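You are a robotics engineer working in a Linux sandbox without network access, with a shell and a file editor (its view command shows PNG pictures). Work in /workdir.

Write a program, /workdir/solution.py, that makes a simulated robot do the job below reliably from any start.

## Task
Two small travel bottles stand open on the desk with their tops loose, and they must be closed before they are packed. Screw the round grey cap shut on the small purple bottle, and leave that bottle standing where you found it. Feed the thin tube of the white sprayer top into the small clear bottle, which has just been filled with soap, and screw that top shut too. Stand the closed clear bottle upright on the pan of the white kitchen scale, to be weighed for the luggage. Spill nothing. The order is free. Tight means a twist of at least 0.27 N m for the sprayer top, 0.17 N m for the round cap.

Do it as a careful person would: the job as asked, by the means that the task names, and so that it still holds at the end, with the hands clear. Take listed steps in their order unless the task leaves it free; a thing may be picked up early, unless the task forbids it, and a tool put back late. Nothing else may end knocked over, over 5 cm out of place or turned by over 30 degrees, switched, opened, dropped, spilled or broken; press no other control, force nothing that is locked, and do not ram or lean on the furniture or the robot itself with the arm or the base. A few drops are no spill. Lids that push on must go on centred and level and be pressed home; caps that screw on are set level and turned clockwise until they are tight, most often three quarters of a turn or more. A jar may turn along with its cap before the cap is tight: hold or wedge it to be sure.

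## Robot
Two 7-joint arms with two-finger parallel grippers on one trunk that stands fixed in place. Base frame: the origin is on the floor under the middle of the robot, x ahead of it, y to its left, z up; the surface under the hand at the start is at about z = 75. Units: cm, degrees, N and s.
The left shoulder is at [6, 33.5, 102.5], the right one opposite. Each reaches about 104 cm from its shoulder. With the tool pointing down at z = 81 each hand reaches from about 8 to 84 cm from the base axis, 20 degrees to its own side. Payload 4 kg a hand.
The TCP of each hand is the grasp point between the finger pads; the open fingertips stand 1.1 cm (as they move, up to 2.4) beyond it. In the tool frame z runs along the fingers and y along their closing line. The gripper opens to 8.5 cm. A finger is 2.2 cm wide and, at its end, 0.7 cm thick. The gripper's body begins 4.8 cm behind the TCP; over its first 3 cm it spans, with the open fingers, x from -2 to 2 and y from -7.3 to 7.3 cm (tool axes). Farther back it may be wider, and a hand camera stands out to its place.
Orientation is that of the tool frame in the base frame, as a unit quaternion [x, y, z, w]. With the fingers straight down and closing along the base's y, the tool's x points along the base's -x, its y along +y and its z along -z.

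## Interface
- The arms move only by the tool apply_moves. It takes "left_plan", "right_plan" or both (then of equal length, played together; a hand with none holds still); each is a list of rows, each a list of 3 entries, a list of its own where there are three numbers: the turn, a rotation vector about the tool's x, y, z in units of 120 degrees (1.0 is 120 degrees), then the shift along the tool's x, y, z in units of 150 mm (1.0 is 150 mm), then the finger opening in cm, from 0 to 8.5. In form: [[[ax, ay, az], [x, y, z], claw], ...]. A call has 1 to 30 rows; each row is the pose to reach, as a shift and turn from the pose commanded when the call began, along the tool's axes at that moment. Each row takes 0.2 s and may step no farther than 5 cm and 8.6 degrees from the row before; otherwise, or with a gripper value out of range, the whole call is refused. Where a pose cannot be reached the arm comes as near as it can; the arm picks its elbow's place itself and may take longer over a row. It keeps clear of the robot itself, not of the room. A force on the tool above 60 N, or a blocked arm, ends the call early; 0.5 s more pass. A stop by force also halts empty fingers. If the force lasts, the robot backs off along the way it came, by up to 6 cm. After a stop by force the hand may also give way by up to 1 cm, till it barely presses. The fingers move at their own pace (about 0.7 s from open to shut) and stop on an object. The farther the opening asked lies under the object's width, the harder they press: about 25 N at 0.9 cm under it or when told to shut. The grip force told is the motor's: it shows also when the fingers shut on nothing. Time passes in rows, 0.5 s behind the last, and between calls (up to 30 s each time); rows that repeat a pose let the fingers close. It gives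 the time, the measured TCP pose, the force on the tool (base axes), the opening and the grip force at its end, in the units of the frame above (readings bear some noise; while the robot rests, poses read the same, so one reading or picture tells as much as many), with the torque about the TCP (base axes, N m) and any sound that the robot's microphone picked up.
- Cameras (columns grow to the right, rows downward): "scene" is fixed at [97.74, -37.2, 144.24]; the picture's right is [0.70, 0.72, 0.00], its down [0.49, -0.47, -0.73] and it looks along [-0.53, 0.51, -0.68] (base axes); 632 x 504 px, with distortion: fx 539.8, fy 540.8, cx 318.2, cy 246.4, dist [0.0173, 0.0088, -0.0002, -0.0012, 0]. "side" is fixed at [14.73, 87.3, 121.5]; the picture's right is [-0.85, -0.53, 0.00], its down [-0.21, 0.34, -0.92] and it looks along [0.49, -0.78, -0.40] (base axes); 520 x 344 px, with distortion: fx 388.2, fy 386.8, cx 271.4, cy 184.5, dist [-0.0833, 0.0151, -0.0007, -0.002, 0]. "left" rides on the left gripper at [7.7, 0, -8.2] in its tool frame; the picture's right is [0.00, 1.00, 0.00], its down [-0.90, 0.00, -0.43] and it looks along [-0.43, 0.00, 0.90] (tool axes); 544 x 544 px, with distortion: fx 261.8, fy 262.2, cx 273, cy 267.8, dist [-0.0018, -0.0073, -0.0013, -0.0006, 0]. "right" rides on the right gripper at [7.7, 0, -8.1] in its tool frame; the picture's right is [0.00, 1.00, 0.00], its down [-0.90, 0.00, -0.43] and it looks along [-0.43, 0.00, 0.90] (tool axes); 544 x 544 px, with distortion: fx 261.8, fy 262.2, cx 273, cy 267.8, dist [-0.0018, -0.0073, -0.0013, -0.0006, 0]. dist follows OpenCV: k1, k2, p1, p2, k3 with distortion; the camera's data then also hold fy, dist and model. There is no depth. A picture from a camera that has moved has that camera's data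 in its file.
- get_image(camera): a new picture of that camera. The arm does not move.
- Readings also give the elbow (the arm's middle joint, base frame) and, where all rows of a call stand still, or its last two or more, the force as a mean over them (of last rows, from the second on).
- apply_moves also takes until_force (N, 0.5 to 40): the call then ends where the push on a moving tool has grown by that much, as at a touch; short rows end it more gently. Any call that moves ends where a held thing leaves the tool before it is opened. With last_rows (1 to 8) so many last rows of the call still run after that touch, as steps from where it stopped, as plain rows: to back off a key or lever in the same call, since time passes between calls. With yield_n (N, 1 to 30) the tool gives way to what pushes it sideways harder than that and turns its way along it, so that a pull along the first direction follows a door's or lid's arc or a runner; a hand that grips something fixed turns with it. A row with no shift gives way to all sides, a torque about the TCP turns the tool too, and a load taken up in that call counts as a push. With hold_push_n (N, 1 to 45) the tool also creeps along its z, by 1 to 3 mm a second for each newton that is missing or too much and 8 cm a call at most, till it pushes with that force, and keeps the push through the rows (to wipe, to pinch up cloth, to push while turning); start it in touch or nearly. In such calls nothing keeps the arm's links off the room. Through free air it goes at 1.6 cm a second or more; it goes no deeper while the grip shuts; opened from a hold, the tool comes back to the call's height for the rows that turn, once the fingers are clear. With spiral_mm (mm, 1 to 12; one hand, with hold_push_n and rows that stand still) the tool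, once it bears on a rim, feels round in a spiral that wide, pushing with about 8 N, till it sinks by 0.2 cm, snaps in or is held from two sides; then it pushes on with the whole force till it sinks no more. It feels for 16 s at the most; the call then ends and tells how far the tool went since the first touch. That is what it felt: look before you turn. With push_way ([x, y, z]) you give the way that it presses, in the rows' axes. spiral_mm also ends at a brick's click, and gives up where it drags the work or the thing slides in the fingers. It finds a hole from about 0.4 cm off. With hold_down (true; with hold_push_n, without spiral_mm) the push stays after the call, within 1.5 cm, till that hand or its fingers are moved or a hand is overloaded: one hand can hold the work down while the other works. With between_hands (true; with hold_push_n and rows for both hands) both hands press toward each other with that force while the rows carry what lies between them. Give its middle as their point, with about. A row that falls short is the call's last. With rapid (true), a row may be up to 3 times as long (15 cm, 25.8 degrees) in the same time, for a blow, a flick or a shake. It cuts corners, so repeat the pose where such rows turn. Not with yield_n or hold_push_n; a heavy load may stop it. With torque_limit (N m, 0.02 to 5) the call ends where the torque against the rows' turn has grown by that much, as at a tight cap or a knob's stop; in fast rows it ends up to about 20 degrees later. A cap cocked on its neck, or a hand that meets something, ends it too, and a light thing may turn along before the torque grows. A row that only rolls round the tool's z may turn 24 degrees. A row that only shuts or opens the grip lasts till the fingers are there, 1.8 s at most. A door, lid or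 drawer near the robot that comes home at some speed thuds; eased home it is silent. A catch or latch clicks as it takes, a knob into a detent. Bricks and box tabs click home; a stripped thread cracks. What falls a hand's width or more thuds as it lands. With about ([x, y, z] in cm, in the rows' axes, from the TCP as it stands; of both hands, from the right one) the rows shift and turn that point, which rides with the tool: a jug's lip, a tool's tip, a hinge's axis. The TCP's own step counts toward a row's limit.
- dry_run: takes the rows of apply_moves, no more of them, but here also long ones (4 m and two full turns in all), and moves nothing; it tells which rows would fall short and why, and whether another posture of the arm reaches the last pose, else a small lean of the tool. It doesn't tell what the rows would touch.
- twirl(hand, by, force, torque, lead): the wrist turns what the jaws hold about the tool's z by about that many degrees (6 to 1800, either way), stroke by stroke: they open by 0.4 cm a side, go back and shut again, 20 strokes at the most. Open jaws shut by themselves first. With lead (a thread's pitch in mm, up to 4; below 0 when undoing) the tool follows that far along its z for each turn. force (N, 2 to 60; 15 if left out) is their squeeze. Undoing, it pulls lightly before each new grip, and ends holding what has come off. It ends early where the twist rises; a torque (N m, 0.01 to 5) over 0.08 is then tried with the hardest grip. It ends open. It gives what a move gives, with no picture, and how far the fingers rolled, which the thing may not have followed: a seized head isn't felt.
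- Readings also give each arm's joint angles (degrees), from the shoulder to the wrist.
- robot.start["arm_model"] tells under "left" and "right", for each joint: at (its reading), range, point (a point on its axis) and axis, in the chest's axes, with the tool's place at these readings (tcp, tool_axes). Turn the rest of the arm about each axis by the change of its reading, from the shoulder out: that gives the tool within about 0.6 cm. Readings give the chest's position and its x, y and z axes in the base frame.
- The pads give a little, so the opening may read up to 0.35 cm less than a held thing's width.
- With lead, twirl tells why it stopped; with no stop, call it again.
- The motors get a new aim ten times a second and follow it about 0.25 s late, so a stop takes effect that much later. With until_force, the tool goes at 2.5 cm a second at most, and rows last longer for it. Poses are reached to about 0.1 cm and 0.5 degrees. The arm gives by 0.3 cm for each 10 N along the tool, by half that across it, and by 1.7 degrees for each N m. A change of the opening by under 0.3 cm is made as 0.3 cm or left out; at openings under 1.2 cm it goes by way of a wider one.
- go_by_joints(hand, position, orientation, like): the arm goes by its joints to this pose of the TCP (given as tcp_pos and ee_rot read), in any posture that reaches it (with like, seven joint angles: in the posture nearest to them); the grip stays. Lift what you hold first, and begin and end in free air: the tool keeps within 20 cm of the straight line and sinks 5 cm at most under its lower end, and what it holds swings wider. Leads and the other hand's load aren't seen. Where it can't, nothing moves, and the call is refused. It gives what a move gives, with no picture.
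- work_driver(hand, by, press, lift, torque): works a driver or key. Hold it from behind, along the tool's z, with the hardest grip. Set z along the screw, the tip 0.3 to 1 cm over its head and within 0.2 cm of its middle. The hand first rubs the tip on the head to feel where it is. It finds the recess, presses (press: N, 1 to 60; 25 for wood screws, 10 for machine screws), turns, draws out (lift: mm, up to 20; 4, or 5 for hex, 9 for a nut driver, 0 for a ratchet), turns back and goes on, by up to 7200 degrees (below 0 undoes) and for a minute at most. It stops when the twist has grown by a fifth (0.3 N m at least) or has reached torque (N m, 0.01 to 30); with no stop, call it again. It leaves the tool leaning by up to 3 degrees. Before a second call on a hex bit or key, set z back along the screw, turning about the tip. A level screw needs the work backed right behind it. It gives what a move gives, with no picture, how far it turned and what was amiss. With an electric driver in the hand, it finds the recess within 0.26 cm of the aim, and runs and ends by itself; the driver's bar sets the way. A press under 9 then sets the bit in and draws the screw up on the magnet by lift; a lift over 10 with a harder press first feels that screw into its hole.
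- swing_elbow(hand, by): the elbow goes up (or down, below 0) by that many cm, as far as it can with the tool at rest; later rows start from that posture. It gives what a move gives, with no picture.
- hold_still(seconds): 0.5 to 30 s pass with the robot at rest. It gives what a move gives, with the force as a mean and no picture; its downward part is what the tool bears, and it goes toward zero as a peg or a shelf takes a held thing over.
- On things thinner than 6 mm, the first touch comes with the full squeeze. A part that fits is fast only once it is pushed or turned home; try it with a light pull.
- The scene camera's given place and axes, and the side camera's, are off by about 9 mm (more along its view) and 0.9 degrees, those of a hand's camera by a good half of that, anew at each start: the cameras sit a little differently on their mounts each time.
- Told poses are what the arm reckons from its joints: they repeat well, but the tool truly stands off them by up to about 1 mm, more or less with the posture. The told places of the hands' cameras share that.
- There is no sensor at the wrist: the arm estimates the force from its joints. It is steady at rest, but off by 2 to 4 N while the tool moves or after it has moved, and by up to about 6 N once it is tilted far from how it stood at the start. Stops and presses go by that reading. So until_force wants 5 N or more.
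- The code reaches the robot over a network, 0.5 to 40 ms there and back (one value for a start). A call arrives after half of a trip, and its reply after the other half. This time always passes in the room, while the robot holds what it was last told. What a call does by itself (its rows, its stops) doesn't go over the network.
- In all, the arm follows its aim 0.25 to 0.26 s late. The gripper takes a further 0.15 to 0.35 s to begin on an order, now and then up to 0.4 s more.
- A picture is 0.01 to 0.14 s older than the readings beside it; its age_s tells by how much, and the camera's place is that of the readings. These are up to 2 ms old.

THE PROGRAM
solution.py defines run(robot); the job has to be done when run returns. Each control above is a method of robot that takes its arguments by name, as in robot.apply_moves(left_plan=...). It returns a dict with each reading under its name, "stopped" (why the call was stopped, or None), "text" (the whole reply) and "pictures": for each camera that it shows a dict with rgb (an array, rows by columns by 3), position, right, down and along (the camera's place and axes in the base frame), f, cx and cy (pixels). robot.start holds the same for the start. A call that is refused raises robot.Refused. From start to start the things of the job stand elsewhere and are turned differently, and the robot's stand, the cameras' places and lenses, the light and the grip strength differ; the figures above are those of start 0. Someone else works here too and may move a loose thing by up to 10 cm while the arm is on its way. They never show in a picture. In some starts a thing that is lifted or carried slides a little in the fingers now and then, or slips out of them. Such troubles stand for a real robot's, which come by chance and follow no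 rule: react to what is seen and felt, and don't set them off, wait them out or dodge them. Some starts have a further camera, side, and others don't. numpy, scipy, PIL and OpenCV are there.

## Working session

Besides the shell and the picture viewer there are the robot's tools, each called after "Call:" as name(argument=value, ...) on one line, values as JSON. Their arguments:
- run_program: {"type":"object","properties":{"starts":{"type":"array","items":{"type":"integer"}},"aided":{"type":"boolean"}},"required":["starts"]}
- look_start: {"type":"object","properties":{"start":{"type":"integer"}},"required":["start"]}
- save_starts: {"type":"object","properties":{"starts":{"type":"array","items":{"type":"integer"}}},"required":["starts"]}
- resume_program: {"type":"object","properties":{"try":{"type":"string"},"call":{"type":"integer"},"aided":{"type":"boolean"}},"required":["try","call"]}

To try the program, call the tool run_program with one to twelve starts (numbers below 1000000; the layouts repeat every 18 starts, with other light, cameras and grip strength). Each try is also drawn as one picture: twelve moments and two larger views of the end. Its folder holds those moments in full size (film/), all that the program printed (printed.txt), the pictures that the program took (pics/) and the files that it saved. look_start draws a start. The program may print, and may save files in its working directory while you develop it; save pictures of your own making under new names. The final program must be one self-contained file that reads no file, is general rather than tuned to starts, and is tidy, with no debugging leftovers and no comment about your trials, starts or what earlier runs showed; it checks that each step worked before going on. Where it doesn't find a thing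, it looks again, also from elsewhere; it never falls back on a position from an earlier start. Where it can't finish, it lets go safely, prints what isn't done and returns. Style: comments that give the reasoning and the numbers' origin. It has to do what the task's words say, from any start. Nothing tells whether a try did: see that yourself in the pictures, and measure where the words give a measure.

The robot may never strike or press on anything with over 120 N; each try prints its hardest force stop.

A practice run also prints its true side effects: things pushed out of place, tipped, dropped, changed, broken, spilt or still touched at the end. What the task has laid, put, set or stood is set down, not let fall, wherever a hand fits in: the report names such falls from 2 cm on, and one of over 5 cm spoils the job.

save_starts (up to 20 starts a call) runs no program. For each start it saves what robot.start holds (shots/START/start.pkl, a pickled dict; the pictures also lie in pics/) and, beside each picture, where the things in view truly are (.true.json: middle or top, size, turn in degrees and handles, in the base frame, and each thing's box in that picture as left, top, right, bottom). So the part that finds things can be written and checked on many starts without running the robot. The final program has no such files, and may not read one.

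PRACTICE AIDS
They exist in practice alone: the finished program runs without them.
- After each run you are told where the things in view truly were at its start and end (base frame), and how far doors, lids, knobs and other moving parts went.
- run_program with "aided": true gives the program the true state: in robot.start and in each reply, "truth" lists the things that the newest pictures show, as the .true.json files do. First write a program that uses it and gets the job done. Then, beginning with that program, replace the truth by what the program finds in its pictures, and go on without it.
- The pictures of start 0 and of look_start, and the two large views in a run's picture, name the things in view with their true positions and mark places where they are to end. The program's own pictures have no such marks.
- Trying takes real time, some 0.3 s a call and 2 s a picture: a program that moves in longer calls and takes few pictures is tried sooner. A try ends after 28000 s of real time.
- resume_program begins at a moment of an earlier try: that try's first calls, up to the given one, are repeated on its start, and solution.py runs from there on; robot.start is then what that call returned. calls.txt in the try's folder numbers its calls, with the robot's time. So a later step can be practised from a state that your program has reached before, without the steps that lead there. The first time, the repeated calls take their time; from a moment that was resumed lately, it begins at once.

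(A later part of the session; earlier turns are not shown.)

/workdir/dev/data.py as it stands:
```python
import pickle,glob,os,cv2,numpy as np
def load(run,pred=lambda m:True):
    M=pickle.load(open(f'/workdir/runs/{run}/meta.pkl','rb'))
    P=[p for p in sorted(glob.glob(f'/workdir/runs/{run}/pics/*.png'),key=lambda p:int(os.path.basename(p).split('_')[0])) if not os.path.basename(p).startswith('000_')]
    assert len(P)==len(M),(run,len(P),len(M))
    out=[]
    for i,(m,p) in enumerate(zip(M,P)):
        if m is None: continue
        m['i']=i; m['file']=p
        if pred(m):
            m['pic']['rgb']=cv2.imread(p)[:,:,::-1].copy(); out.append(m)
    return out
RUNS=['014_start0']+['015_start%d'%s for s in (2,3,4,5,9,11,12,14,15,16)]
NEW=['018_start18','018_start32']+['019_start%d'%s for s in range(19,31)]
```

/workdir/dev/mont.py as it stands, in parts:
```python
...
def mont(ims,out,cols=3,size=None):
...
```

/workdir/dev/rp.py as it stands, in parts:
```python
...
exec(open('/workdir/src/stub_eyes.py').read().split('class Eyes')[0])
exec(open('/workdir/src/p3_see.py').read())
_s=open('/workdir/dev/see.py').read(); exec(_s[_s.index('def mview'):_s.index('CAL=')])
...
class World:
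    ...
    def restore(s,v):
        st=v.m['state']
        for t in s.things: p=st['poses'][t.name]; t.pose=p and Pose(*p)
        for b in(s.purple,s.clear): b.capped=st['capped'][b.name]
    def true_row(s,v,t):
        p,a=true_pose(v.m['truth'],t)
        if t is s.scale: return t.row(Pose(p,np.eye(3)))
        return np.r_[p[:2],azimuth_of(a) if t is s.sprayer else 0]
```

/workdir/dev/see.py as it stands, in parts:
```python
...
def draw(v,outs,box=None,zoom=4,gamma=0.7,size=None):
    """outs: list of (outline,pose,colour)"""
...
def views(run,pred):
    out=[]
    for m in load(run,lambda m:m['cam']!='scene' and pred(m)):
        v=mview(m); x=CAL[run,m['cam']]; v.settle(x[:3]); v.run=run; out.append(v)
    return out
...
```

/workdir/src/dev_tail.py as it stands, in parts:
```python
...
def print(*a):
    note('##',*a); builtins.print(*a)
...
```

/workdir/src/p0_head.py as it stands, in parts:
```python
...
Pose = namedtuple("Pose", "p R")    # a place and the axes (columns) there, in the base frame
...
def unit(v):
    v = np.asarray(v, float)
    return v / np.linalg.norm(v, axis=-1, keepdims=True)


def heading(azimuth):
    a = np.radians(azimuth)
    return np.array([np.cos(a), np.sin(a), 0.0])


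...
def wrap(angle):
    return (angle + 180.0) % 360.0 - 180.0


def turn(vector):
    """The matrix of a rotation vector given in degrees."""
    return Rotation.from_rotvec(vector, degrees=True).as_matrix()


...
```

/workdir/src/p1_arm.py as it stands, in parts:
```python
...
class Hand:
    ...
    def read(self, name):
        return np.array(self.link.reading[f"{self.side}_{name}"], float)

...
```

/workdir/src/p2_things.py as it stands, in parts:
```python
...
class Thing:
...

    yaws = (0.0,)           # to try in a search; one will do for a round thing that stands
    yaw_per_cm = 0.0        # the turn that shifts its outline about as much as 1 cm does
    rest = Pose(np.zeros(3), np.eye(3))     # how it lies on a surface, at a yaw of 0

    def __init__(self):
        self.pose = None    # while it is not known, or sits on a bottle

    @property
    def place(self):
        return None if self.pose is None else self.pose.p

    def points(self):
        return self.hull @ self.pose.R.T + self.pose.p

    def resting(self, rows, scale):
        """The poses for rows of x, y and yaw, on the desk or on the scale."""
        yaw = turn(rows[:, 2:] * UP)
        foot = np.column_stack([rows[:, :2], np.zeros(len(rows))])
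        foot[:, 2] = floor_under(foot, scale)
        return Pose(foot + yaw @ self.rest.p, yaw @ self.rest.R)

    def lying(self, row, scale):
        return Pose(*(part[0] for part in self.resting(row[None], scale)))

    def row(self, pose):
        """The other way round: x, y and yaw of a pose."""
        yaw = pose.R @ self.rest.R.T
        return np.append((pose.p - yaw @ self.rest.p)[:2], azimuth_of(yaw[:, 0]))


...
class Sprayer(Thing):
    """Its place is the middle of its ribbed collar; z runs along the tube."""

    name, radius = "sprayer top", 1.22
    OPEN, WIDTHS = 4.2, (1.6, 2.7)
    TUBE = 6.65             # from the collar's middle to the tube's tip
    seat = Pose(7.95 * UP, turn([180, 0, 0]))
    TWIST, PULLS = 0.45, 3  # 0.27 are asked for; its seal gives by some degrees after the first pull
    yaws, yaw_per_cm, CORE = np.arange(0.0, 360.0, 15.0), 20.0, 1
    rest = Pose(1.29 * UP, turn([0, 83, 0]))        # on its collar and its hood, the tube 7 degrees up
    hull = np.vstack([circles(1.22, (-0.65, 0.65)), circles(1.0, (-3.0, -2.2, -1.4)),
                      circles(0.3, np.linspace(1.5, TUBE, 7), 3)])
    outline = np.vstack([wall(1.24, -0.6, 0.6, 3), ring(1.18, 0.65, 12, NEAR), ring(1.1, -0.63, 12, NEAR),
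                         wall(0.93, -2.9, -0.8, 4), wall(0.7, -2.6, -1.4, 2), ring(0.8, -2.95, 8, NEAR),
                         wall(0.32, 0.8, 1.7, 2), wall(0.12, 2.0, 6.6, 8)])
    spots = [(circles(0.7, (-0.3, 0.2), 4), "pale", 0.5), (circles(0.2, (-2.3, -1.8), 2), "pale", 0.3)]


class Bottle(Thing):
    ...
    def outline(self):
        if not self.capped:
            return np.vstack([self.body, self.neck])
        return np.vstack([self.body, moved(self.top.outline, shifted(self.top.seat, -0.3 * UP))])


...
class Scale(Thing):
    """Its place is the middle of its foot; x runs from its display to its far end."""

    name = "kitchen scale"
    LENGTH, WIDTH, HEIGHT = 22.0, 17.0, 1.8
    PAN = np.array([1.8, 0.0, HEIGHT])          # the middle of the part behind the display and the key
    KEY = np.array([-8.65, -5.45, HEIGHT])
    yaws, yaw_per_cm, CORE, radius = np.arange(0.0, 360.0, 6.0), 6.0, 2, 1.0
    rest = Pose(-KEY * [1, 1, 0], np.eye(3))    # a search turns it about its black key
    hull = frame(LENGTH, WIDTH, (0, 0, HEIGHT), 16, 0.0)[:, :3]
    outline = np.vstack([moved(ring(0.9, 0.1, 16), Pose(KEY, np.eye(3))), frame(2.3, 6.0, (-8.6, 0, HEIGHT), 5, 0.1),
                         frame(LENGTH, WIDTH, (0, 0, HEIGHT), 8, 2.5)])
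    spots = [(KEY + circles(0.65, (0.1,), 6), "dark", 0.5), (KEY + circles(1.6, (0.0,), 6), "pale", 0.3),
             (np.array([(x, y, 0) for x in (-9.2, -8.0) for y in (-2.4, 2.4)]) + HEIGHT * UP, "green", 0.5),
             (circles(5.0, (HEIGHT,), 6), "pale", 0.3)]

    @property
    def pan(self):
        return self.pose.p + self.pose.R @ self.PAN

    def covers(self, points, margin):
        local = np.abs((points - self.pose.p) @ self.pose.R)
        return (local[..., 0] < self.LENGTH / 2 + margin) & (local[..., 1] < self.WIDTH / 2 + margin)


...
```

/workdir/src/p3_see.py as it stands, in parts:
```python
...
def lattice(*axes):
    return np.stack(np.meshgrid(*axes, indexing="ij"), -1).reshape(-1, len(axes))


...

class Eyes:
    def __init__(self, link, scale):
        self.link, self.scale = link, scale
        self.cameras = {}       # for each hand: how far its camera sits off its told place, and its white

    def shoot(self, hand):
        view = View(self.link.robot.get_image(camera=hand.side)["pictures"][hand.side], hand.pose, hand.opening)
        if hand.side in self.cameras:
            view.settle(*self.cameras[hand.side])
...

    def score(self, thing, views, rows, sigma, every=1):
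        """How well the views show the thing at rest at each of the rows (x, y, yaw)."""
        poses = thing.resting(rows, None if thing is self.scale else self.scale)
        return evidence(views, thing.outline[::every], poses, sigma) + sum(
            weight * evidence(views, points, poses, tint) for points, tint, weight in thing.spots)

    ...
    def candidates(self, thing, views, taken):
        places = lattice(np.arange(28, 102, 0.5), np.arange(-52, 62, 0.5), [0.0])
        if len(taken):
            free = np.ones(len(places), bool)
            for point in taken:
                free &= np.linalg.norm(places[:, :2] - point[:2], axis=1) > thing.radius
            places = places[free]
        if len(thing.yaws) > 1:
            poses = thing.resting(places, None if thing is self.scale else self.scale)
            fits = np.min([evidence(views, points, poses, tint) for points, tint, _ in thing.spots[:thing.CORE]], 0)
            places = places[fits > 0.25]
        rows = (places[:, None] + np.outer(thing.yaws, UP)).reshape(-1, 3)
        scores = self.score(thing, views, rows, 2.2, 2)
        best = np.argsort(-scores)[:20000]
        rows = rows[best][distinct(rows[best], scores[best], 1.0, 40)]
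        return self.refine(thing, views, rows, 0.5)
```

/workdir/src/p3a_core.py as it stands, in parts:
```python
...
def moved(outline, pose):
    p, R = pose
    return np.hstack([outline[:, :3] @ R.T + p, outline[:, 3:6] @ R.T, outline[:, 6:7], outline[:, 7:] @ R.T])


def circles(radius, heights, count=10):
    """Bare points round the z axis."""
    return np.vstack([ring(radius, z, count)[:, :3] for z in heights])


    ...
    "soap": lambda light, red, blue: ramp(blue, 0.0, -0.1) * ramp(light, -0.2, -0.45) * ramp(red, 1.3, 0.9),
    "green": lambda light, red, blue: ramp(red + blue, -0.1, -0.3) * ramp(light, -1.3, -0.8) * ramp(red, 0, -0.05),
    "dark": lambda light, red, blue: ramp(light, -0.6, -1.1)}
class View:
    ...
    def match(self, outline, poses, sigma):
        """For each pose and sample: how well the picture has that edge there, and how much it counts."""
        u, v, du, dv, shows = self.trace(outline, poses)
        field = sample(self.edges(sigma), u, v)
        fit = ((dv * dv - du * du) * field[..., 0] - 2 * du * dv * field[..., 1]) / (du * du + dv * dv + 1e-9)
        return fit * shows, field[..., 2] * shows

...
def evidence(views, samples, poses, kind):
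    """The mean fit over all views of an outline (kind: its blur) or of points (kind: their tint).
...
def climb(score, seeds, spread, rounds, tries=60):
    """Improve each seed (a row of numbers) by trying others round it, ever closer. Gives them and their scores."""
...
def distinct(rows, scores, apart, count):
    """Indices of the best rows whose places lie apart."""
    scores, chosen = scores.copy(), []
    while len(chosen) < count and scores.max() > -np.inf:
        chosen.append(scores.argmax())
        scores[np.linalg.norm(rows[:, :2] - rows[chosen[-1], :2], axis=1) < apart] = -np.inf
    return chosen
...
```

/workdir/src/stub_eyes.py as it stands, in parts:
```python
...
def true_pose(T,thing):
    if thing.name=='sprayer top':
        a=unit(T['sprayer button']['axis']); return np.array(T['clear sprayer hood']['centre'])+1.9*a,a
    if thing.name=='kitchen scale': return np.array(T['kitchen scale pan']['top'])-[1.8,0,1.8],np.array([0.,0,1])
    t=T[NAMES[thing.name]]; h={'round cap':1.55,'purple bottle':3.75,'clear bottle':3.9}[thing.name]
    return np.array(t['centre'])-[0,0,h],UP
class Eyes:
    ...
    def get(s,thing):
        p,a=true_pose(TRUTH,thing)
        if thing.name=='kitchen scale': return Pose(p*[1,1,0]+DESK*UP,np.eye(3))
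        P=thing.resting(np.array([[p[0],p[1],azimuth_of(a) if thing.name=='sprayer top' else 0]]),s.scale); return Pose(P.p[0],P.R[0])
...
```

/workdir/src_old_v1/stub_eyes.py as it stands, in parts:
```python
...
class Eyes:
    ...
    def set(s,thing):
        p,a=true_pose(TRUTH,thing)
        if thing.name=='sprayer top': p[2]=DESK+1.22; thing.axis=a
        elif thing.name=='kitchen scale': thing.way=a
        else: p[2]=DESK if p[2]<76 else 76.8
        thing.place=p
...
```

View /tmp/a.png

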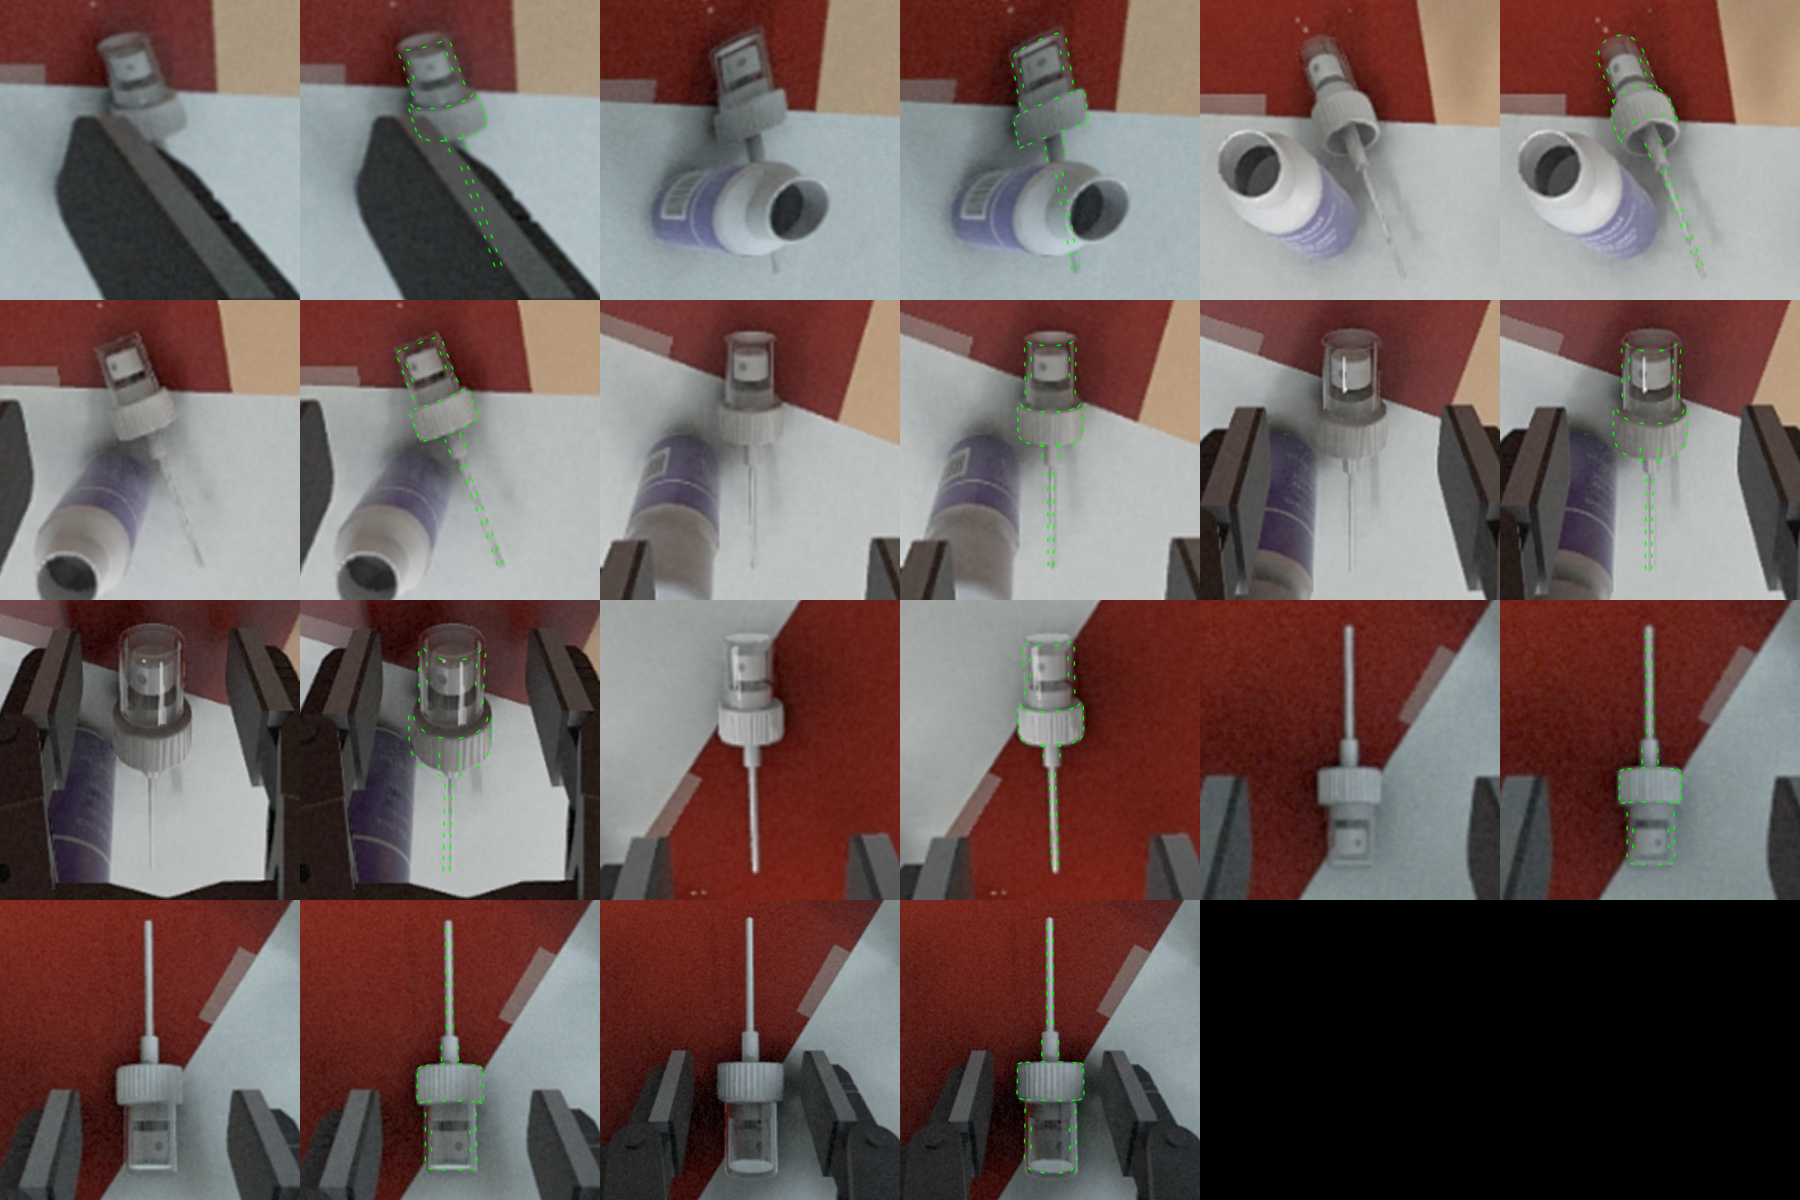

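```bash
cd /workdir && python - <<'EOF'
def rep(a,b):
    global s
    assert s.count(a)==1,(a,s.count(a)); s=s.replace(a,b)
s=open('/workdir/src/p2_things.py').read()
rep('''spots = [(circles(0.7, (-0.3, 0.2), 4), "pale", 0.5), (circles(0.2, (-2.3, -1.8), 2), "pale", 0.3)]''','''spots = [(circles(0.7, (-0.3, 0.2), 4), "pale", 0.2)]''')
open('/workdir/src/p2_things.py','w').write(s)
EOF
cat > dev/f1.py <<'EOF'
exec(open('/workdir/dev/rp.py').read())
def parts(w,t,row):
    P_=t.resting(row[None],None if t is w.scale else w.scale)
    return '%.2f'%evidence(w.views,t.outline,P_,1.0)[0]+''.join(' %d'%min(9,10*evidence(w.views,p,P_,k)[0]) for p,k,_ in t.spots)
for run in NEW[int(sys.argv[1])::2]:
    w=World(run,lambda m:m['i']<12); o=run[9:]; taken=np.zeros((0,3))
    for t in w.things:
        t0=time.time(); tr=w.true_row(w.views[-1],t)
        X,s=w.eyes.candidates(t,w.views,taken); e=np.linalg.norm(X[:,:2]-tr[:2],axis=1); ok=(e<0.9)&(np.abs(wrap(X[:,2]-tr[2]))<15); f=np.argmax(np.where(e>2,s,-1)); k=np.argmax(np.where(ok,s,-1))
        o+='|%.2f(%s) F%.2f(%s)'%(s[ok].max(initial=0),parts(w,t,X[k]),s[f],parts(w,t,X[f]))
        t.pose=t.lying(X[k],None if t is w.scale else w.scale)
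        if t is not w.scale: taken=np.vstack([taken,t.place])
    print(o.replace('0.','.'),flush=True)
EOF
export OMP_NUM_THREADS=1; (python dev/f1.py 0 > /tmp/a.txt 2>&1 & python dev/f1.py 1 > /tmp/b.txt 2>&1; wait); cat /tmp/a.txt /tmp/b.txt
```

```text
18|1.58(.69 7 7 1 6) F1.03(.27 6 7 1 5)|.91(.76 2) F.47(.47 0)|.73(.45 9) F.40(.19 7)|.85(.68 8) F.61(.47 6)|1.12(.34 5 0 9) F.69(.32 1 0 6)
19|1.50(.57 6 8 1 8) F.92(.22 3 8 0 7)|.91(.64 5) F.41(.41 0)|.68(.43 8) F.42(.15 8)|.81(.63 8) F.45(.28 8)|1.22(.43 6 1 9) F.71(.25 1 0 8)
21|1.68(.75 6 9 1 9) F1.07(.24 9 3 0 9)|1.06(.79 5) F.41(.41 0)|.69(.55 4) F.39(.15 8)|.91(.75 7) F.46(.33 6)|1.22(.48 5 1 9) F.72(.27 1 1 8)
23|1.53(.64 5 9 0 9) F1.01(.19 9 2 0 9)|1.05(.74 6) F.42(.42 0)|.68(.51 5) F.36(.10 8)|.82(.65 8) F.47(.31 8)|1.16(.44 6 1 9) F.72(.16 3 1 9)
25|1.59(.67 7 8 1 7) F.95(.24 5 6 0 7)|.88(.63 4) F.45(.45 0)|.70(.51 6) F.38(.17 7)|.80(.63 8) F.44(.27 8)|1.13(.37 5 0 9) F.67(.21 0 0 8)
27|1.72(.84 6 8 0 8) F1.04(.34 3 8 0 8)|1.01(.80 4) F.45(.45 0)|.79(.55 8) F.48(.21 9)|.87(.70 8) F.52(.38 7)|1.24(.49 5 0 9) F.81(.25 3 0 7)
29|1.70(.78 5 9 2 9) F1.08(.25 8 3 0 9)|.96(.75 4) F.48(.48 0)|.70(.50 6) F.43(.17 8)|.78(.61 8) F.44(.34 4)|1.17(.47 4 0 9) F.69(.42 0 0 5)
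32|1.55(.63 5 9 1 9) F.92(.10 9 3 0 9)|.86(.62 4) F.47(.47 0)|.75(.55 6) F.40(.16 8)|.50(.32 8) F.50(.36 7)|1.18(.41 6 1 9) F.65(.29 0 0 7)
20|1.51(.61 5 9 1 8) F1.03(.23 8 2 0 9)|.87(.62 4) F.42(.42 0)|.67(.42 8) F.39(.19 6)|.73(.57 8) F.49(.36 6)|1.05(.31 5 0 9) F.73(.13 4 1 9)
22|1.49(.61 5 9 1 9) F.92(.10 9 3 0 9)|.87(.55 6) F.55(.55 0)|.75(.51 7) F.41(.17 7)|.82(.67 7) F.51(.37 7)|1.22(.49 6 1 8) F.91(.53 0 0 7)
24|1.59(.67 7 8 1 7) F1.00(.27 5 7 0 7)|.89(.68 4) F.47(.47 0)|.76(.56 6) F.43(.16 8)|.78(.61 8) F.49(.34 7)|1.16(.40 5 0 9) F.65(.24 0 0 8)
26|1.58(.63 7 9 1 8) F1.02(.27 3 8 0 8)|.99(.67 6) F.44(.44 0)|.57(.45 4) F.41(.15 8)|.65(.47 8) F.48(.32 8)|.97(.23 5 0 9) F.67(.21 2 1 8)
28|1.49(.64 4 9 1 9) F1.03(.21 9 3 0 9)|.90(.60 5) F.50(.50 0)|.68(.50 6) F.40(.20 6)|.81(.64 8) F.47(.34 6)|1.22(.44 6 0 9) F.68(.26 2 1 6)
30|1.33(.64 3 8 0 8) F.91(.18 6 4 0 8)|.86(.58 5) F.42(.42 0)|.66(.49 5) F.41(.16 8)|.69(.53 7) F.50(.35 7)|1.12(.45 4 0 9) F.75(.17 4 1 7)
```

```bash
cd /workdir && python - <<'EOF'
def rep(a,b):
    global s
    assert s.count(a)==1,(a,s.count(a)); s=s.replace(a,b)
s=open('/workdir/src/p2_things.py').read()
a=s.index('    spots = [(KEY + circles(0.65'); b=s.index('    @property\n    def pan')
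s=s[:a]+'''    spots = [(KEY + circles(0.65, (0.1,), 6), "dark", 0.2), (KEY + circles(1.6, (0.0,), 6), "pale", 0.2)]

'''+s[b:]
open('/workdir/src/p2_things.py','w').write(s)
s=open('/workdir/src/p3a_core.py').read()
a=s.index('    "green":'); b=s.index('    "dark":'); s=s[:a]+s[b:]
open('/workdir/src/p3a_core.py','w').write(s)
s=open('/workdir/src/p3_see.py').read()
rep('''            fits = np.min([evidence(views, points, poses, tint) for points, tint, _ in thing.spots[:thing.CORE]], 0)''','''            fits = np.min([evidence(views, points, poses, tint) for points, tint, _ in thing.spots], 0)''')
open('/workdir/src/p3_see.py','w').write(s)
EOF
sed -i 's/yaws, yaw_per_cm, CORE = np.arange(0.0, 360.0, 15.0), 20.0, 1/yaws, yaw_per_cm = np.arange(0.0, 360.0, 15.0), 20.0/; s/yaws, yaw_per_cm, CORE, radius = np.arange(0.0, 360.0, 6.0), 6.0, 2, 1.0/yaws, yaw_per_cm, radius = np.arange(0.0, 360.0, 6.0), 6.0, 1.0/' src/p2_things.py
cat > dev/f2.py <<'EOF'
exec(open('/workdir/dev/rp.py').read())
SH=lattice(np.linspace(-.3,.3,7),np.linspace(-.3,.3,7),[0.])
def verdict(w,t,row):
    P_=t.resting(row+SH,None if t is w.scale else w.scale); F=[];C=[]
    for v in w.views:
        f,c=v.match(t.outline,P_,1.0); k=f.sum(1).argmax(); F.append(f[k].sum()); C.append(c[k].sum())
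    F,C=np.array(F),np.array(C); n=len(t.outline); P1=t.resting(row[None],None if t is w.scale else w.scale)
    sp=sum(wt*evidence(w.views,p,P1,k)[0] for p,k,wt in t.spots)
    r=np.sort(F/(C+0.25*n))[::-1]
    return F.sum()/(C.sum()+.5*n)+sp, r[:3].mean()+sp, r[:2].mean()+sp
for run in NEW[int(sys.argv[1])::2]:
    w=World(run,lambda m:m['i']<12); o=run[9:]; taken=np.zeros((0,3))
    for t in w.things:
        t0=time.time(); tr=w.true_row(w.views[-1],t)
        X,s=w.eyes.candidates(t,w.views,taken); e=np.linalg.norm(X[:,:2]-tr[:2],axis=1); ok=(e<0.9)&(np.abs(wrap(X[:,2]-tr[2]))<15); k=np.argmax(np.where(ok,s,-1))
        V=np.c_[s,[verdict(w,t,x) for x in X]]
        o+='|'+' '.join('%d/%d'%(100*V[ok,j].max(),100*V[e>2,j].max()) for j in range(3))
        t.pose=t.lying(X[k],None if t is w.scale else w.scale)
        if t is not w.scale: taken=np.vstack([taken,t.place])
    print(o,flush=True)
EOF
export OMP_NUM_THREADS=1; (python dev/f2.py 0 > /tmp/a.txt 2>&1 & python dev/f2.py 1 > /tmp/b.txt 2>&1; wait); cat /tmp/a.txt /tmp/b.txt
```

```text
18|100/54 107/56 91/50|91/47 94/52 86/42|72/40 75/41 71/43|84/60 95/59 87/49|112/69 119/74 118/72
19|88/54 111/56 100/49|91/41 116/41 106/38|67/41 73/46 70/46|80/45 92/49 84/52|121/70 132/76 131/84
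21|106/48 119/56 108/57|105/40 115/55 107/43|69/38 73/45 63/46|90/45 99/47 87/46|121/72 135/75 128/74
23|93/47 113/50 107/51|105/42 117/52 106/37|68/36 69/43 50/44|81/47 92/50 84/51|115/71 132/81 131/86
25|99/47 109/49 97/47|88/44 102/53 93/45|69/37 71/38 67/39|80/44 90/47 81/49|113/66 118/79 114/70
27|113/59 124/62 112/58|101/44 108/50 101/39|79/47 81/50 71/49|87/52 92/56 83/57|123/80 131/85 125/84
29|107/54 123/64 108/66|95/47 102/52 85/45|70/42 74/44 67/44|78/43 96/49 84/51|117/69 129/73 127/78
32|92/45 117/51 104/49|85/47 103/50 97/37|75/39 81/40 66/41|49/50 63/52 59/51|118/65 132/77 126/76
20|92/48 108/52 99/51|87/42 104/55 91/44|67/38 78/40 72/42|72/49 87/54 78/52|105/72 127/80 124/86
22|90/44 119/46 109/49|87/55 106/62 95/54|74/40 83/45 81/44|82/50 91/57 80/50|122/91 135/92 129/81
24|98/60 102/60 95/53|88/47 109/52 99/45|76/42 76/48 69/48|78/49 87/53 82/55|115/64 126/70 121/74
26|95/52 108/54 100/53|98/44 121/48 110/39|57/41 64/44 56/46|65/48 83/50 78/50|96/67 108/76 108/80
28|91/57 115/60 106/54|89/50 105/61 90/56|68/40 73/44 69/44|80/47 92/52 84/50|121/67 136/76 132/79
30|86/51 110/52 99/48|86/42 118/52 107/46|66/41 76/42 71/44|69/49 97/52 86/51|111/74 125/79 123/76
```

```bash
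cd /workdir && python - <<'EOF'
s=open('/workdir/src/p3_see.py').read()
a=s.index('    def score(self')
s=s[:a]+'''    # ---- things at rest

    def resting(self, thing, rows):
        return thing.resting(rows, None if thing is self.scale else self.scale)

    def score(self, thing, views, rows, sigma, every=1):
        """How well the views together show the thing at each of the rows (x, y, yaw)."""
        poses = self.resting(thing, rows)
        return evidence(views, thing.outline[::every], poses, sigma) + tinted(views, thing, poses)

    def verdict(self, thing, views, row):
        """The same for one row, where each view may be off by 0.3: the cameras are not known better."""
        slack = np.linspace(-0.3, 0.3, 7)
        poses, total, count = self.resting(thing, row + lattice(slack, slack, [0])), 0.0, 0.0
        for view in views:
            fit, weight = (part.sum(1) for part in view.match(thing.outline, poses, 1.0))
            total, count = total + fit.max(), count + weight[fit.argmax()]
        return total / max(count, len(thing.outline) * 0.75) + tinted(views, thing, self.resting(thing, row[None]))[0]

    def refine(self, thing, views, rows):
        """From rows that a search in steps of 0.5 gave to the best rows near them."""
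        rows = rows[distinct(rows, self.score(thing, views, rows, 2.2, 2), 0.8, 40 if len(rows) > 5000 else 5)]
        spread = np.array([0.5, 0.5, 0.5 * thing.yaw_per_cm])
        rows, _ = climb(lambda rows: self.score(thing, views, rows, 1.8), rows, spread, 3)
        return climb(lambda rows: self.score(thing, views, rows, 1.0), rows, spread / 3, 4, 30)

    def nearby(self, thing, views):
        """The best row within about 1.5 of where the thing is thought to be."""
        steps = np.linspace(-1.5, 1.5, 9)
        rows = thing.row(thing.pose) + lattice(steps, steps, np.unique(steps * 0.6 * thing.yaw_per_cm))
        rows, scores = self.refine(thing, views, rows)
        return rows[scores.argmax()]
'''
s=s.replace('''class Eyes:''','''def tinted(views, thing, poses):
    return sum(weight * evidence(views, points, poses, tint) for points, tint, weight in thing.spots)


class Eyes:''')
open('/workdir/src/p3_see.py','w').write(s)
EOF
cat > dev/g2.py <<'EOF'
exec(open('/workdir/dev/rp.py').read())
import collections
R=collections.defaultdict(list); rng=np.random.default_rng(1)
for run in NEW[int(sys.argv[1])::2]:
    w=World(run,lambda m:m['tag'].startswith(('grasp','carry ','make_room'))); group=[]
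    for v in w.views:
        w.restore(v)
        if v.tag.startswith('grasp'):
            if not group or group[-1].i!=v.i-1 or len(group)==3: group=[]
            group.append(v); vs=group
            c=[w.purple,w.clear] if 'hold' in v.tag else [w.cap,w.sprayer]
            ray=v.tool.p
            t=min([t for t in c if t.pose is not None],key=lambda t:np.linalg.norm(np.cross(t.place-v.tool.p,v.tool.R[:,2]))+np.linalg.norm((t.place-v.tool.p)[:2]))
            key=(t.name+('+' if getattr(t,'capped',0) else ''),len(group))
        else:
            vs=[v]; held=v.m['state']['held'][v.m['cam']]
            t=w.sprayer if v.tag.startswith('make') else w.scale if held else w.clear
            key=(t.name+('+' if getattr(t,'capped',0) else ''),0)
        tr=w.true_row(v,t); sc=None if t is w.scale else w.scale
        t.pose=t.lying(tr+rng.uniform(-1,1,3)*[.7,.7,.4*t.yaw_per_cm],sc)
        row=w.eyes.nearby(t,vs); e=row-tr; ver=w.eyes.verdict(t,[v],row)
        F=[]
        for k in range(2):
            t.pose=t.lying(tr+np.r_[heading(rng.uniform(0,360))[:2]*rng.uniform(3.5,7),0],sc)
            r2=w.eyes.nearby(t,vs); F.append(w.eyes.verdict(t,[v],r2) if np.linalg.norm((r2-tr)[:2])>1 else 0)
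        fw=unit(v.tool.R[:,2][:2]+v.tool.R[:,0][:2]); R[key].append((e[:2]@fw,e[0]*-fw[1]+e[1]*fw[0],wrap(e[2]),ver,max(F),run,v.i))
pickle.dump(dict(R),open(f'/tmp/g2_{sys.argv[1]}.pkl','wb'))
EOF
cat > dev/g2s.py <<'EOF'
import pickle,numpy as np
A,B=(pickle.load(open(f'/tmp/g2_{i}.pkl','rb')) for i in(0,1))
for k in sorted(set(A)|set(B)):
    L=A.get(k,[])+B.get(k,[]); X=np.array([l[:5] for l in L]); e=np.hypot(X[:,0],X[:,1])
    print('%-16s %d n%2d fwd %+.2f±%.2f side %+.2f±%.2f max %.2f (%s %d) yaw %.1f | true min %.2f (%s %d) med %.2f  false max %.2f p80 %.2f'%(*k,len(L),X[:,0].mean(),X[:,0].std(),X[:,1].mean(),X[:,1].std(),e.max(),L[e.argmax()][5][9:],L[e.argmax()][6],np.abs(X[:,2]).max(),X[:,3].min(),L[X[:,3].argmin()][5][9:],L[X[:,3].argmin()][6],np.median(X[:,3]),X[:,4].max(),np.percentile(X[:,4],80)))
EOF
export OMP_NUM_THREADS=1; time (python dev/g2.py 0 & python dev/g2.py 1; wait); python dev/g2s.py
```

```text
clear bottle     0 n16 fwd +0.15±0.08 side +0.05±0.12 max 0.36 (26 37) yaw 0.0 | true min 0.64 (20 37) med 0.79  false max 0.35 p80 0.15
clear bottle     1 n28 fwd +0.12±0.09 side +0.03±0.10 max 0.32 (26 38) yaw 0.0 | true min 0.55 (20 38) med 0.78  false max 0.53 p80 0.29
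clear bottle     2 n28 fwd +0.09±0.08 side +0.02±0.10 max 0.27 (26 33) yaw 0.0 | true min 0.52 (20 39) med 0.75  false max 0.58 p80 0.28
clear bottle     3 n28 fwd +0.08±0.08 side +0.03±0.09 max 0.29 (26 40) yaw 0.0 | true min 0.59 (20 40) med 0.76  false max 0.46 p80 0.27
clear bottle+    0 n12 fwd +0.07±0.14 side +0.05±0.14 max 0.46 (26 69) yaw 0.0 | true min 0.36 (21 73) med 0.64  false max 0.35 p80 0.18
clear bottle+    1 n 3 fwd +0.06±0.11 side +0.02±0.06 max 0.16 (21 67) yaw 0.0 | true min 0.31 (25 67) med 0.35  false max 0.23 p80 0.18
clear bottle+    2 n 3 fwd +0.00±0.07 side -0.00±0.05 max 0.10 (18 106) yaw 0.0 | true min 0.38 (21 68) med 0.46  false max 0.33 p80 0.24
clear bottle+    3 n 3 fwd +0.07±0.10 side +0.02±0.05 max 0.21 (21 69) yaw 0.0 | true min 0.17 (21 69) med 0.35  false max 0.25 p80 0.25
kitchen scale    0 n12 fwd +0.01±0.20 side +0.00±0.21 max 0.55 (26 67) yaw 1.4 | true min 0.17 (27 67) med 0.28  false max 0.38 p80 0.19
purple bottle    1 n14 fwd +0.07±0.12 side +0.04±0.11 max 0.36 (26 12) yaw 0.0 | true min 0.95 (20 12) med 1.10  false max 0.34 p80 0.30
purple bottle    2 n14 fwd +0.05±0.12 side +0.03±0.09 max 0.32 (26 13) yaw 0.0 | true min 1.00 (20 13) med 1.12  false max 0.46 p80 0.26
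purple bottle    3 n14 fwd +0.03±0.12 side +0.03±0.10 max 0.33 (26 14) yaw 0.0 | true min 0.70 (18 14) med 0.92  false max 0.48 p80 0.25
round cap        1 n14 fwd +0.12±0.16 side -0.04±0.17 max 0.52 (26 16) yaw 0.0 | true min 0.81 (30 16) med 1.10  false max 0.88 p80 0.49
round cap        2 n14 fwd +0.05±0.07 side -0.03±0.13 max 0.24 (19 17) yaw 0.0 | true min 0.74 (19 17) med 1.21  false max 0.71 p80 0.57
round cap        3 n14 fwd +0.04±0.09 side -0.04±0.12 max 0.22 (19 18) yaw 0.0 | true min 0.80 (19 18) med 1.18  false max 0.64 p80 0.49
sprayer top      0 n 1 fwd +0.00±0.00 side +0.18±0.00 max 0.18 (32 36) yaw 0.5 | true min 1.06 (32 36) med 1.06  false max 0.30 p80 0.30
sprayer top      1 n13 fwd +0.04±0.09 side -0.02±0.13 max 0.26 (26 42) yaw 1.2 | true min 0.66 (32 33) med 0.97  false max 0.57 p80 0.53
sprayer top      2 n13 fwd -0.01±0.08 side -0.01±0.10 max 0.20 (22 43) yaw 1.1 | true min 0.63 (32 34) med 1.10  false max 0.50 p80 0.41
sprayer top      3 n13 fwd -0.01±0.09 side -0.00±0.09 max 0.20 (22 44) yaw 0.8 | true min 0.55 (32 35) med 1.15  false max 0.49 p80 0.46
real	0m14.637s
user	0m25.955s
sys	0m0.922s
```

```bash
cd /workdir && cat > /tmp/t.py <<'EOF'
exec(open('/workdir/dev/rp.py').read())
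ims=[];im2=[]
for run in NEW[3:]:
    w=World(run,lambda m:m['tag'].startswith(('carry ','grasp hold')) and m['i']>60)
    for v in w.views:
        w.restore(v); held=v.m['state']['held'][v.m['cam']]
        if held and len(ims)<5: ims.append(draw(v,[(w.scale.outline,w.scale.lying(w.true_row(v,w.scale),None),(0,255,0))],box=(0,0,544,544),size=360))
        if not held and w.clear.capped and run[-2:] in('21','25','20'):
            t=w.clear; P_=t.lying(w.true_row(v,t),w.scale); im2.append(draw(v,[(t.outline,P_,(0,255,0))],size=360))
mont(ims+im2[:10],'/tmp/a.png',5)
EOF
python /tmp/t.py
```

```text
(no output)
```

View /tmp/a.png

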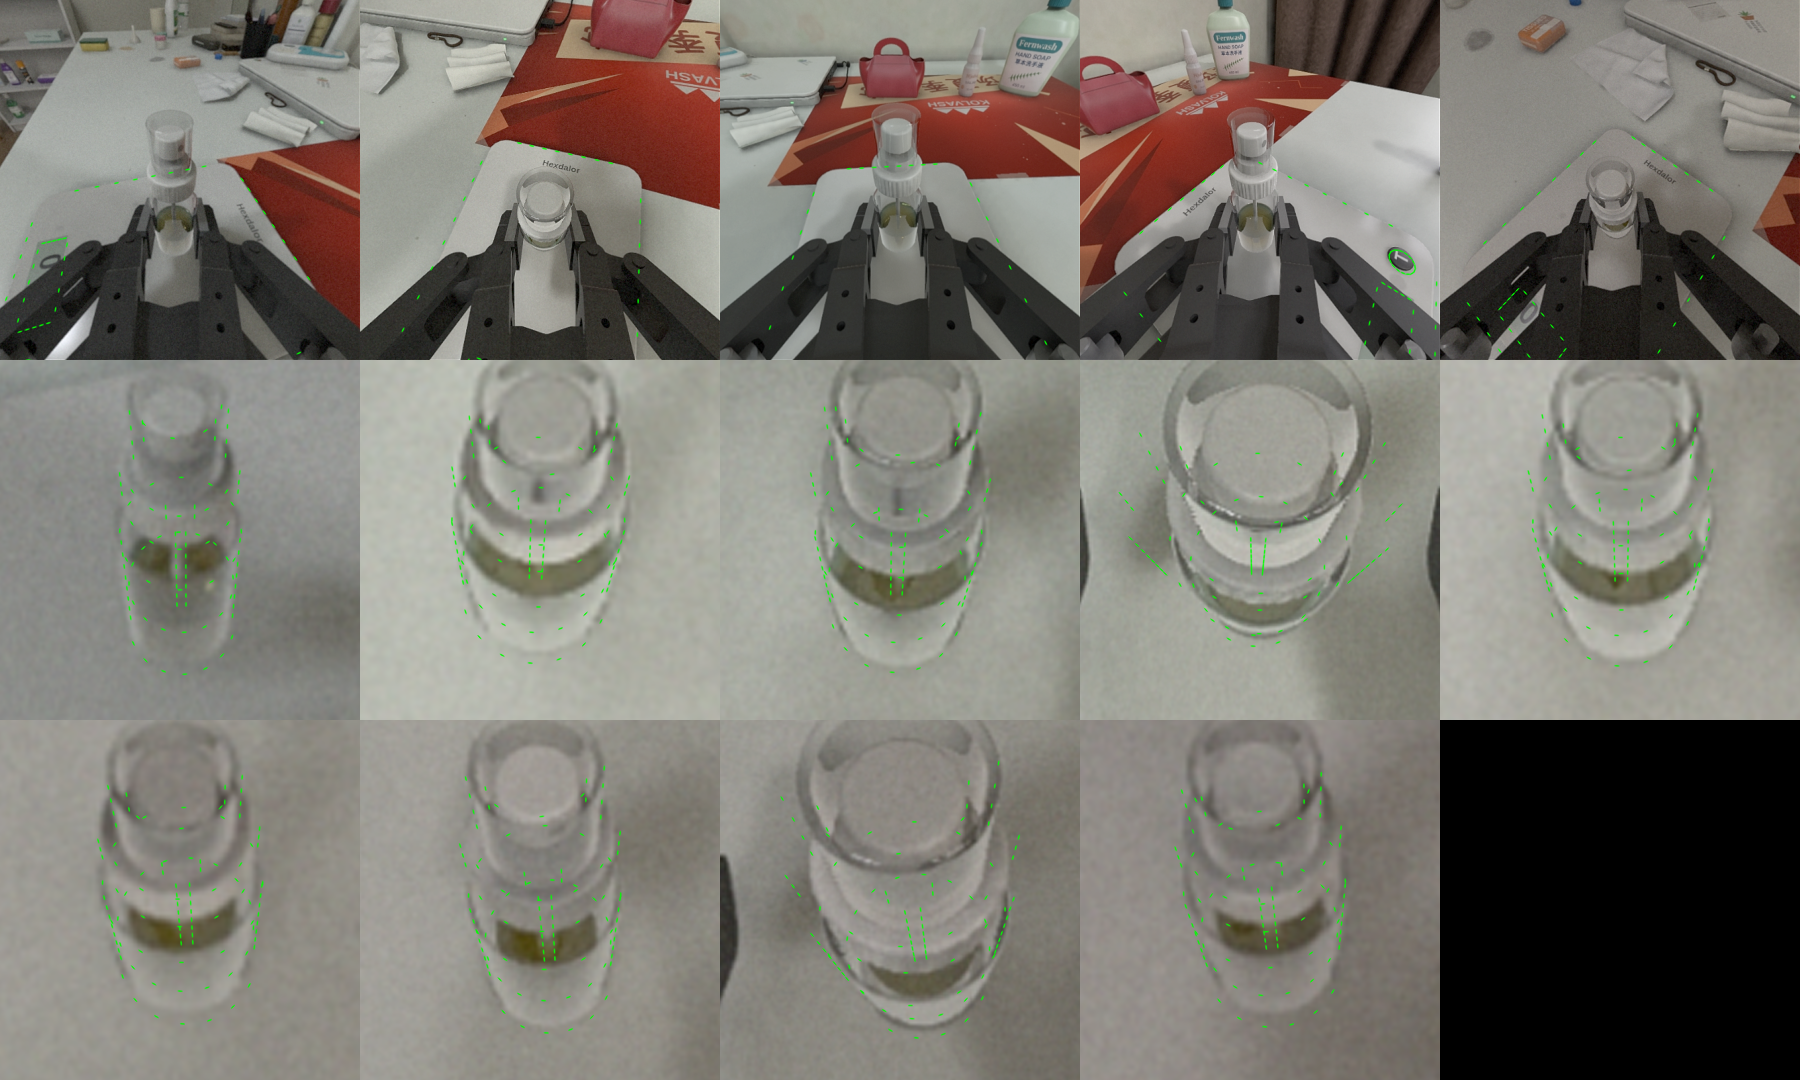

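```bash
cd /workdir && cat > dev/c4.py <<'EOF'
exec(open('/workdir/dev/rp.py').read())
from scipy.optimize import minimize
def mounted(v,x): v.camera=Pose(v.told.p+v.tool.R@x[:3],v.told.R@turn(x[3:]))
OUT={}
for run in NEW[int(sys.argv[1])::2]:
    w=World(run,lambda m:m['i']<12 or m['tag'].startswith('grasp')); o=run[9:]
    for cam in('left','right'):
        items=[]
        for v in w.views:
            if v.m['cam']!=cam: continue
            w.restore(v); held=[h[0] for h in v.m['state']['held'].values() if h]
            outs=[]
            for t in w.things:
                if getattr(t,'capped',0) or (t.pose is None and v.i>11) or t.name in held: continue
                try: P_=t.lying(w.true_row(v if v.i>11 else w.views[11],t),None)
                except KeyError: continue
                outs.append(moved(t.outline,P_))
            items.append((v,np.vstack(outs)))
        I=Pose(np.zeros((1,3)),np.eye(3)[None])
        def f(x,sig):
            s=0
            for v,out in items: mounted(v,x); s+=v.match(out,I,sig)[0].sum()
            return -s
        x0=np.r_[w.eyes.cameras[cam][0],0,0,0]; x=x0
        for sig in(2.,1.):
            r=minimize(f,x,args=(sig,),method='Nelder-Mead',options=dict(initial_simplex=np.vstack([x,x+np.diag([.1,.1,.1,.2,.2,.2])*sig]),xatol=.005,fatol=.2,maxfev=500)); x=r.x
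        # error of the pad calibration at the TCP and 25 away
        v=items[0][0]; E=[]
        for pt in(v.tool.p+v.tool.R@[0,0,1.5],v.told.p+v.told.R@[0,-8,26]):
            mounted(v,x); l=(pt-v.camera.p)@v.camera.R; mounted(v,x0); E.append((v.camera.p+v.camera.R@l-pt)@v.camera.R)
        o+=' | %s x0 %s rot %s pad %s far %s %.2f'%(cam[0],x0[:3].round(1),x[3:].round(1),E[0].round(2),E[1].round(2),f(x0,1.)/r.fun); OUT[run,cam]=x
    print(' '.join(o.split()),flush=True)
pickle.dump(OUT,open(f'/tmp/c4_{sys.argv[1]}.pkl','wb'))
EOF
export OMP_NUM_THREADS=1; (python dev/c4.py 0 > /tmp/a.txt 2>&1 & python dev/c4.py 1 > /tmp/b.txt 2>&1; wait); cat /tmp/a.txt /tmp/b.txt
```

```text
18 | l x0 [-0.2 0.3 -0.2] rot [0.1 0.3 0.3] pad [ 0.06 0. -0.04] far [-0.06 0.02 -0.03] 0.92 | r x0 [-0.2 0.1 -0.1] rot [-0.3 0. 0. ] pad [-0.02 -0.03 0.03] far [-0.03 -0.09 -0.02] 0.90
19 | l x0 [-0.5 0.4 1.1] rot [-0. -0. 0.6] pad [0.16 0.05 0.16] far [0.07 0.04 0.16] 0.61 | r x0 [ 0.1 -0.1 -0.8] rot [-0.2 0.2 -0.4] pad [-0.08 0.12 0.02] far [-0.06 0.07 -0.01] 0.83
21 | l x0 [-0.1 -0.2 0.4] rot [-0.1 -0.2 -0.2] pad [ 0.11 -0.06 0.09] far [ 0.21 -0.08 0.08] 0.73 | r x0 [ 0.6 -0.2 -0.1] rot [-0.8 -0.1 -0.1] pad [-0.04 0.04 0.04] far [ 0.01 -0.16 -0.11] 0.71
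23 | l x0 [ 0. 0.2 -0.5] rot [ 0.6 -0.4 -0.6] pad [-0.03 -0.21 0.08] far [ 0.18 -0.05 0.19] 0.67 | r x0 [-0.4 0.4 1.6] rot [-0.2 -0.1 0.2] pad [-0.01 -0.01 -0.08] far [-0.02 -0.05 -0.11] 0.92
25 | l x0 [-0.2 0.5 -0.8] rot [-0.6 0.3 0.5] pad [ 0.04 -0.1 0.11] far [-0.13 -0.24 -0. ] 0.58 | r x0 [ 0.1 -0.4 -0.9] rot [-1.1 0.5 0.2] pad [0.02 0.07 0.08] far [-0.12 -0.19 -0.12] 0.72
27 | l x0 [-0.1 0.1 -0.1] rot [ 0. -0.1 0.2] pad [ 0.01 -0.1 0. ] far [-0. -0.09 0. ] 0.87 | r x0 [ 0.2 -0.4 -0.7] rot [-0.3 -0. -0.2] pad [-0.05 -0.03 0.08] far [ 0. -0.11 0.02] 0.81
29 | l x0 [-0.1 -0.9 0. ] rot [0.2 0. 0. ] pad [ 0. -0.04 0.05] far [-0. 0.02 0.09] 0.97 | r x0 [ 0.4 0. -0.8] rot [-1.1 0.3 0.1] pad [0.07 0.03 0.22] far [-0.02 -0.23 0.01] 0.75
32 | l x0 [-0.6 -0.5 0.8] rot [-0.2 -0. 0.1] pad [0.1 0.01 0.06] far [ 0.09 -0.04 0.02] 0.80 | r x0 [-0.6 -0.2 -0.5] rot [-0. 0.5 0.6] pad [-0.05 0.06 0.1 ] far [-0.29 0.06 0.1 ] 0.62
20 | l x0 [ 0.1 0.5 -0.3] rot [0. 0.4 0.1] pad [ 0. -0.09 0.03] far [-0.11 -0.09 0.03] 0.78 | r x0 [ 0.1 -0.2 0. ] rot [-0.2 -0.4 0.3] pad [0.07 0.03 0.05] far [ 0.09 -0.02 0. ] 0.77
22 | l x0 [-0.2 0.3 -0.4] rot [-0.6 0.2 0.3] pad [-0.04 0. 0.03] far [-0.14 -0.15 -0.09] 0.73 | r x0 [0.2 0.1 0. ] rot [-0.4 -0.6 -0.1] pad [-0.13 0.2 0.13] far [0.03 0.11 0.06] 0.83
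24 | l x0 [-0.5 0.2 -0. ] rot [-0.5 0.7 -0.4] pad [ 0.17 -0.03 0.04] far [ 0.09 -0.14 -0.05] 0.69 | r x0 [ 0.3 -0.1 0.4] rot [-0.1 -0.1 -0.1] pad [-0.01 0.06 0.06] far [0.03 0.04 0.05] 0.92
26 | l x0 [ 0. -0.4 -0. ] rot [-0.3 0.3 0.3] pad [-0.2 -0.08 0.12] far [-0.33 -0.16 0.06] 0.66 | r x0 [-0.6 0. 0.8] rot [-0.7 -0.7 0.4] pad [ 0.04 -0.04 0.01] far [ 0.13 -0.2 -0.11] 0.59
28 | l x0 [ 1. 0.4 -0.4] rot [0.1 0.4 0.7] pad [-0.01 -0.06 -0.11] far [-0.23 -0.04 -0.1 ] 0.75 | r x0 [-0.6 -0.4 0.3] rot [ 0.2 -0.4 0.5] pad [-0.18 0.02 0.09] far [-0.18 0.07 0.13] 0.73
30 | l x0 [-0.4 0.4 1. ] rot [0.6 0.2 0.6] pad [-0.06 -0.13 0.13] far [-0.23 0.02 0.23] 0.67 | r x0 [-0. -0.2 -0.5] rot [-0.4 -0.2 -0.4] pad [ 0.13 0.06 -0.04] far [ 0.26 -0.05 -0.13] 0.57
```

```bash
cd /workdir && cat >> dev/rp.py <<'EOF'
def tpose(w,v,t):
    p,a=true_pose(v.m['truth'],t); x=unit(np.cross([0.3,1,0],a)); return Pose(p,np.column_stack([x,np.cross(a,x),a]))
EOF
cat > /tmp/t.py <<'EOF'
exec(open('/workdir/dev/rp.py').read())
ims=[]
w=World(sys.argv[1],lambda m:m['tag'].startswith(('sight','check')))
for v in w.views:
    w.restore(v); b=w.purple if v.i<32 else w.clear; b.capped=False
    print(v.i,v.tag,v.m['cam'],end='; ')
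    outs=[(b.outline,tpose(w,v,b),(0,255,0)),(b.top.outline,tpose(w,v,b.top),(0,0,255))]
    ims.append(draw(v,outs,box=(122,110,300,300),size=360,gamma=.8))
mont(ims[:25],'/tmp/a.png',5)
EOF
python /tmp/t.py 019_start28
```

```text
15 sight_stood hold left; 19 sight_held lower_top right; 20 sight_held lower_top right; 21 sight_held lower_top left; 22 sight_held lower_top right; 23 sight_held lower_top left; 30 check_top screw left; 31 check_top screw right; 35 sight_stood hold left; 36 sight_held carry left; 41 sight_stood hold left; 45 sight_held lower_top right; 46 sight_held lower_top right; 47 sight_held lower_top left; 48 sight_held lower_top right; 49 sight_held lower_top left; 50 sight_held lower_top right; 51 sight_held lower_top left; 52 sight_held lower_top right; 53 sight_held lower_top left; 54 check_top screw left; 55 check_top screw right; 65 check_top screw left; 66 check_top screw right; 68 sight_held carry left; 
```

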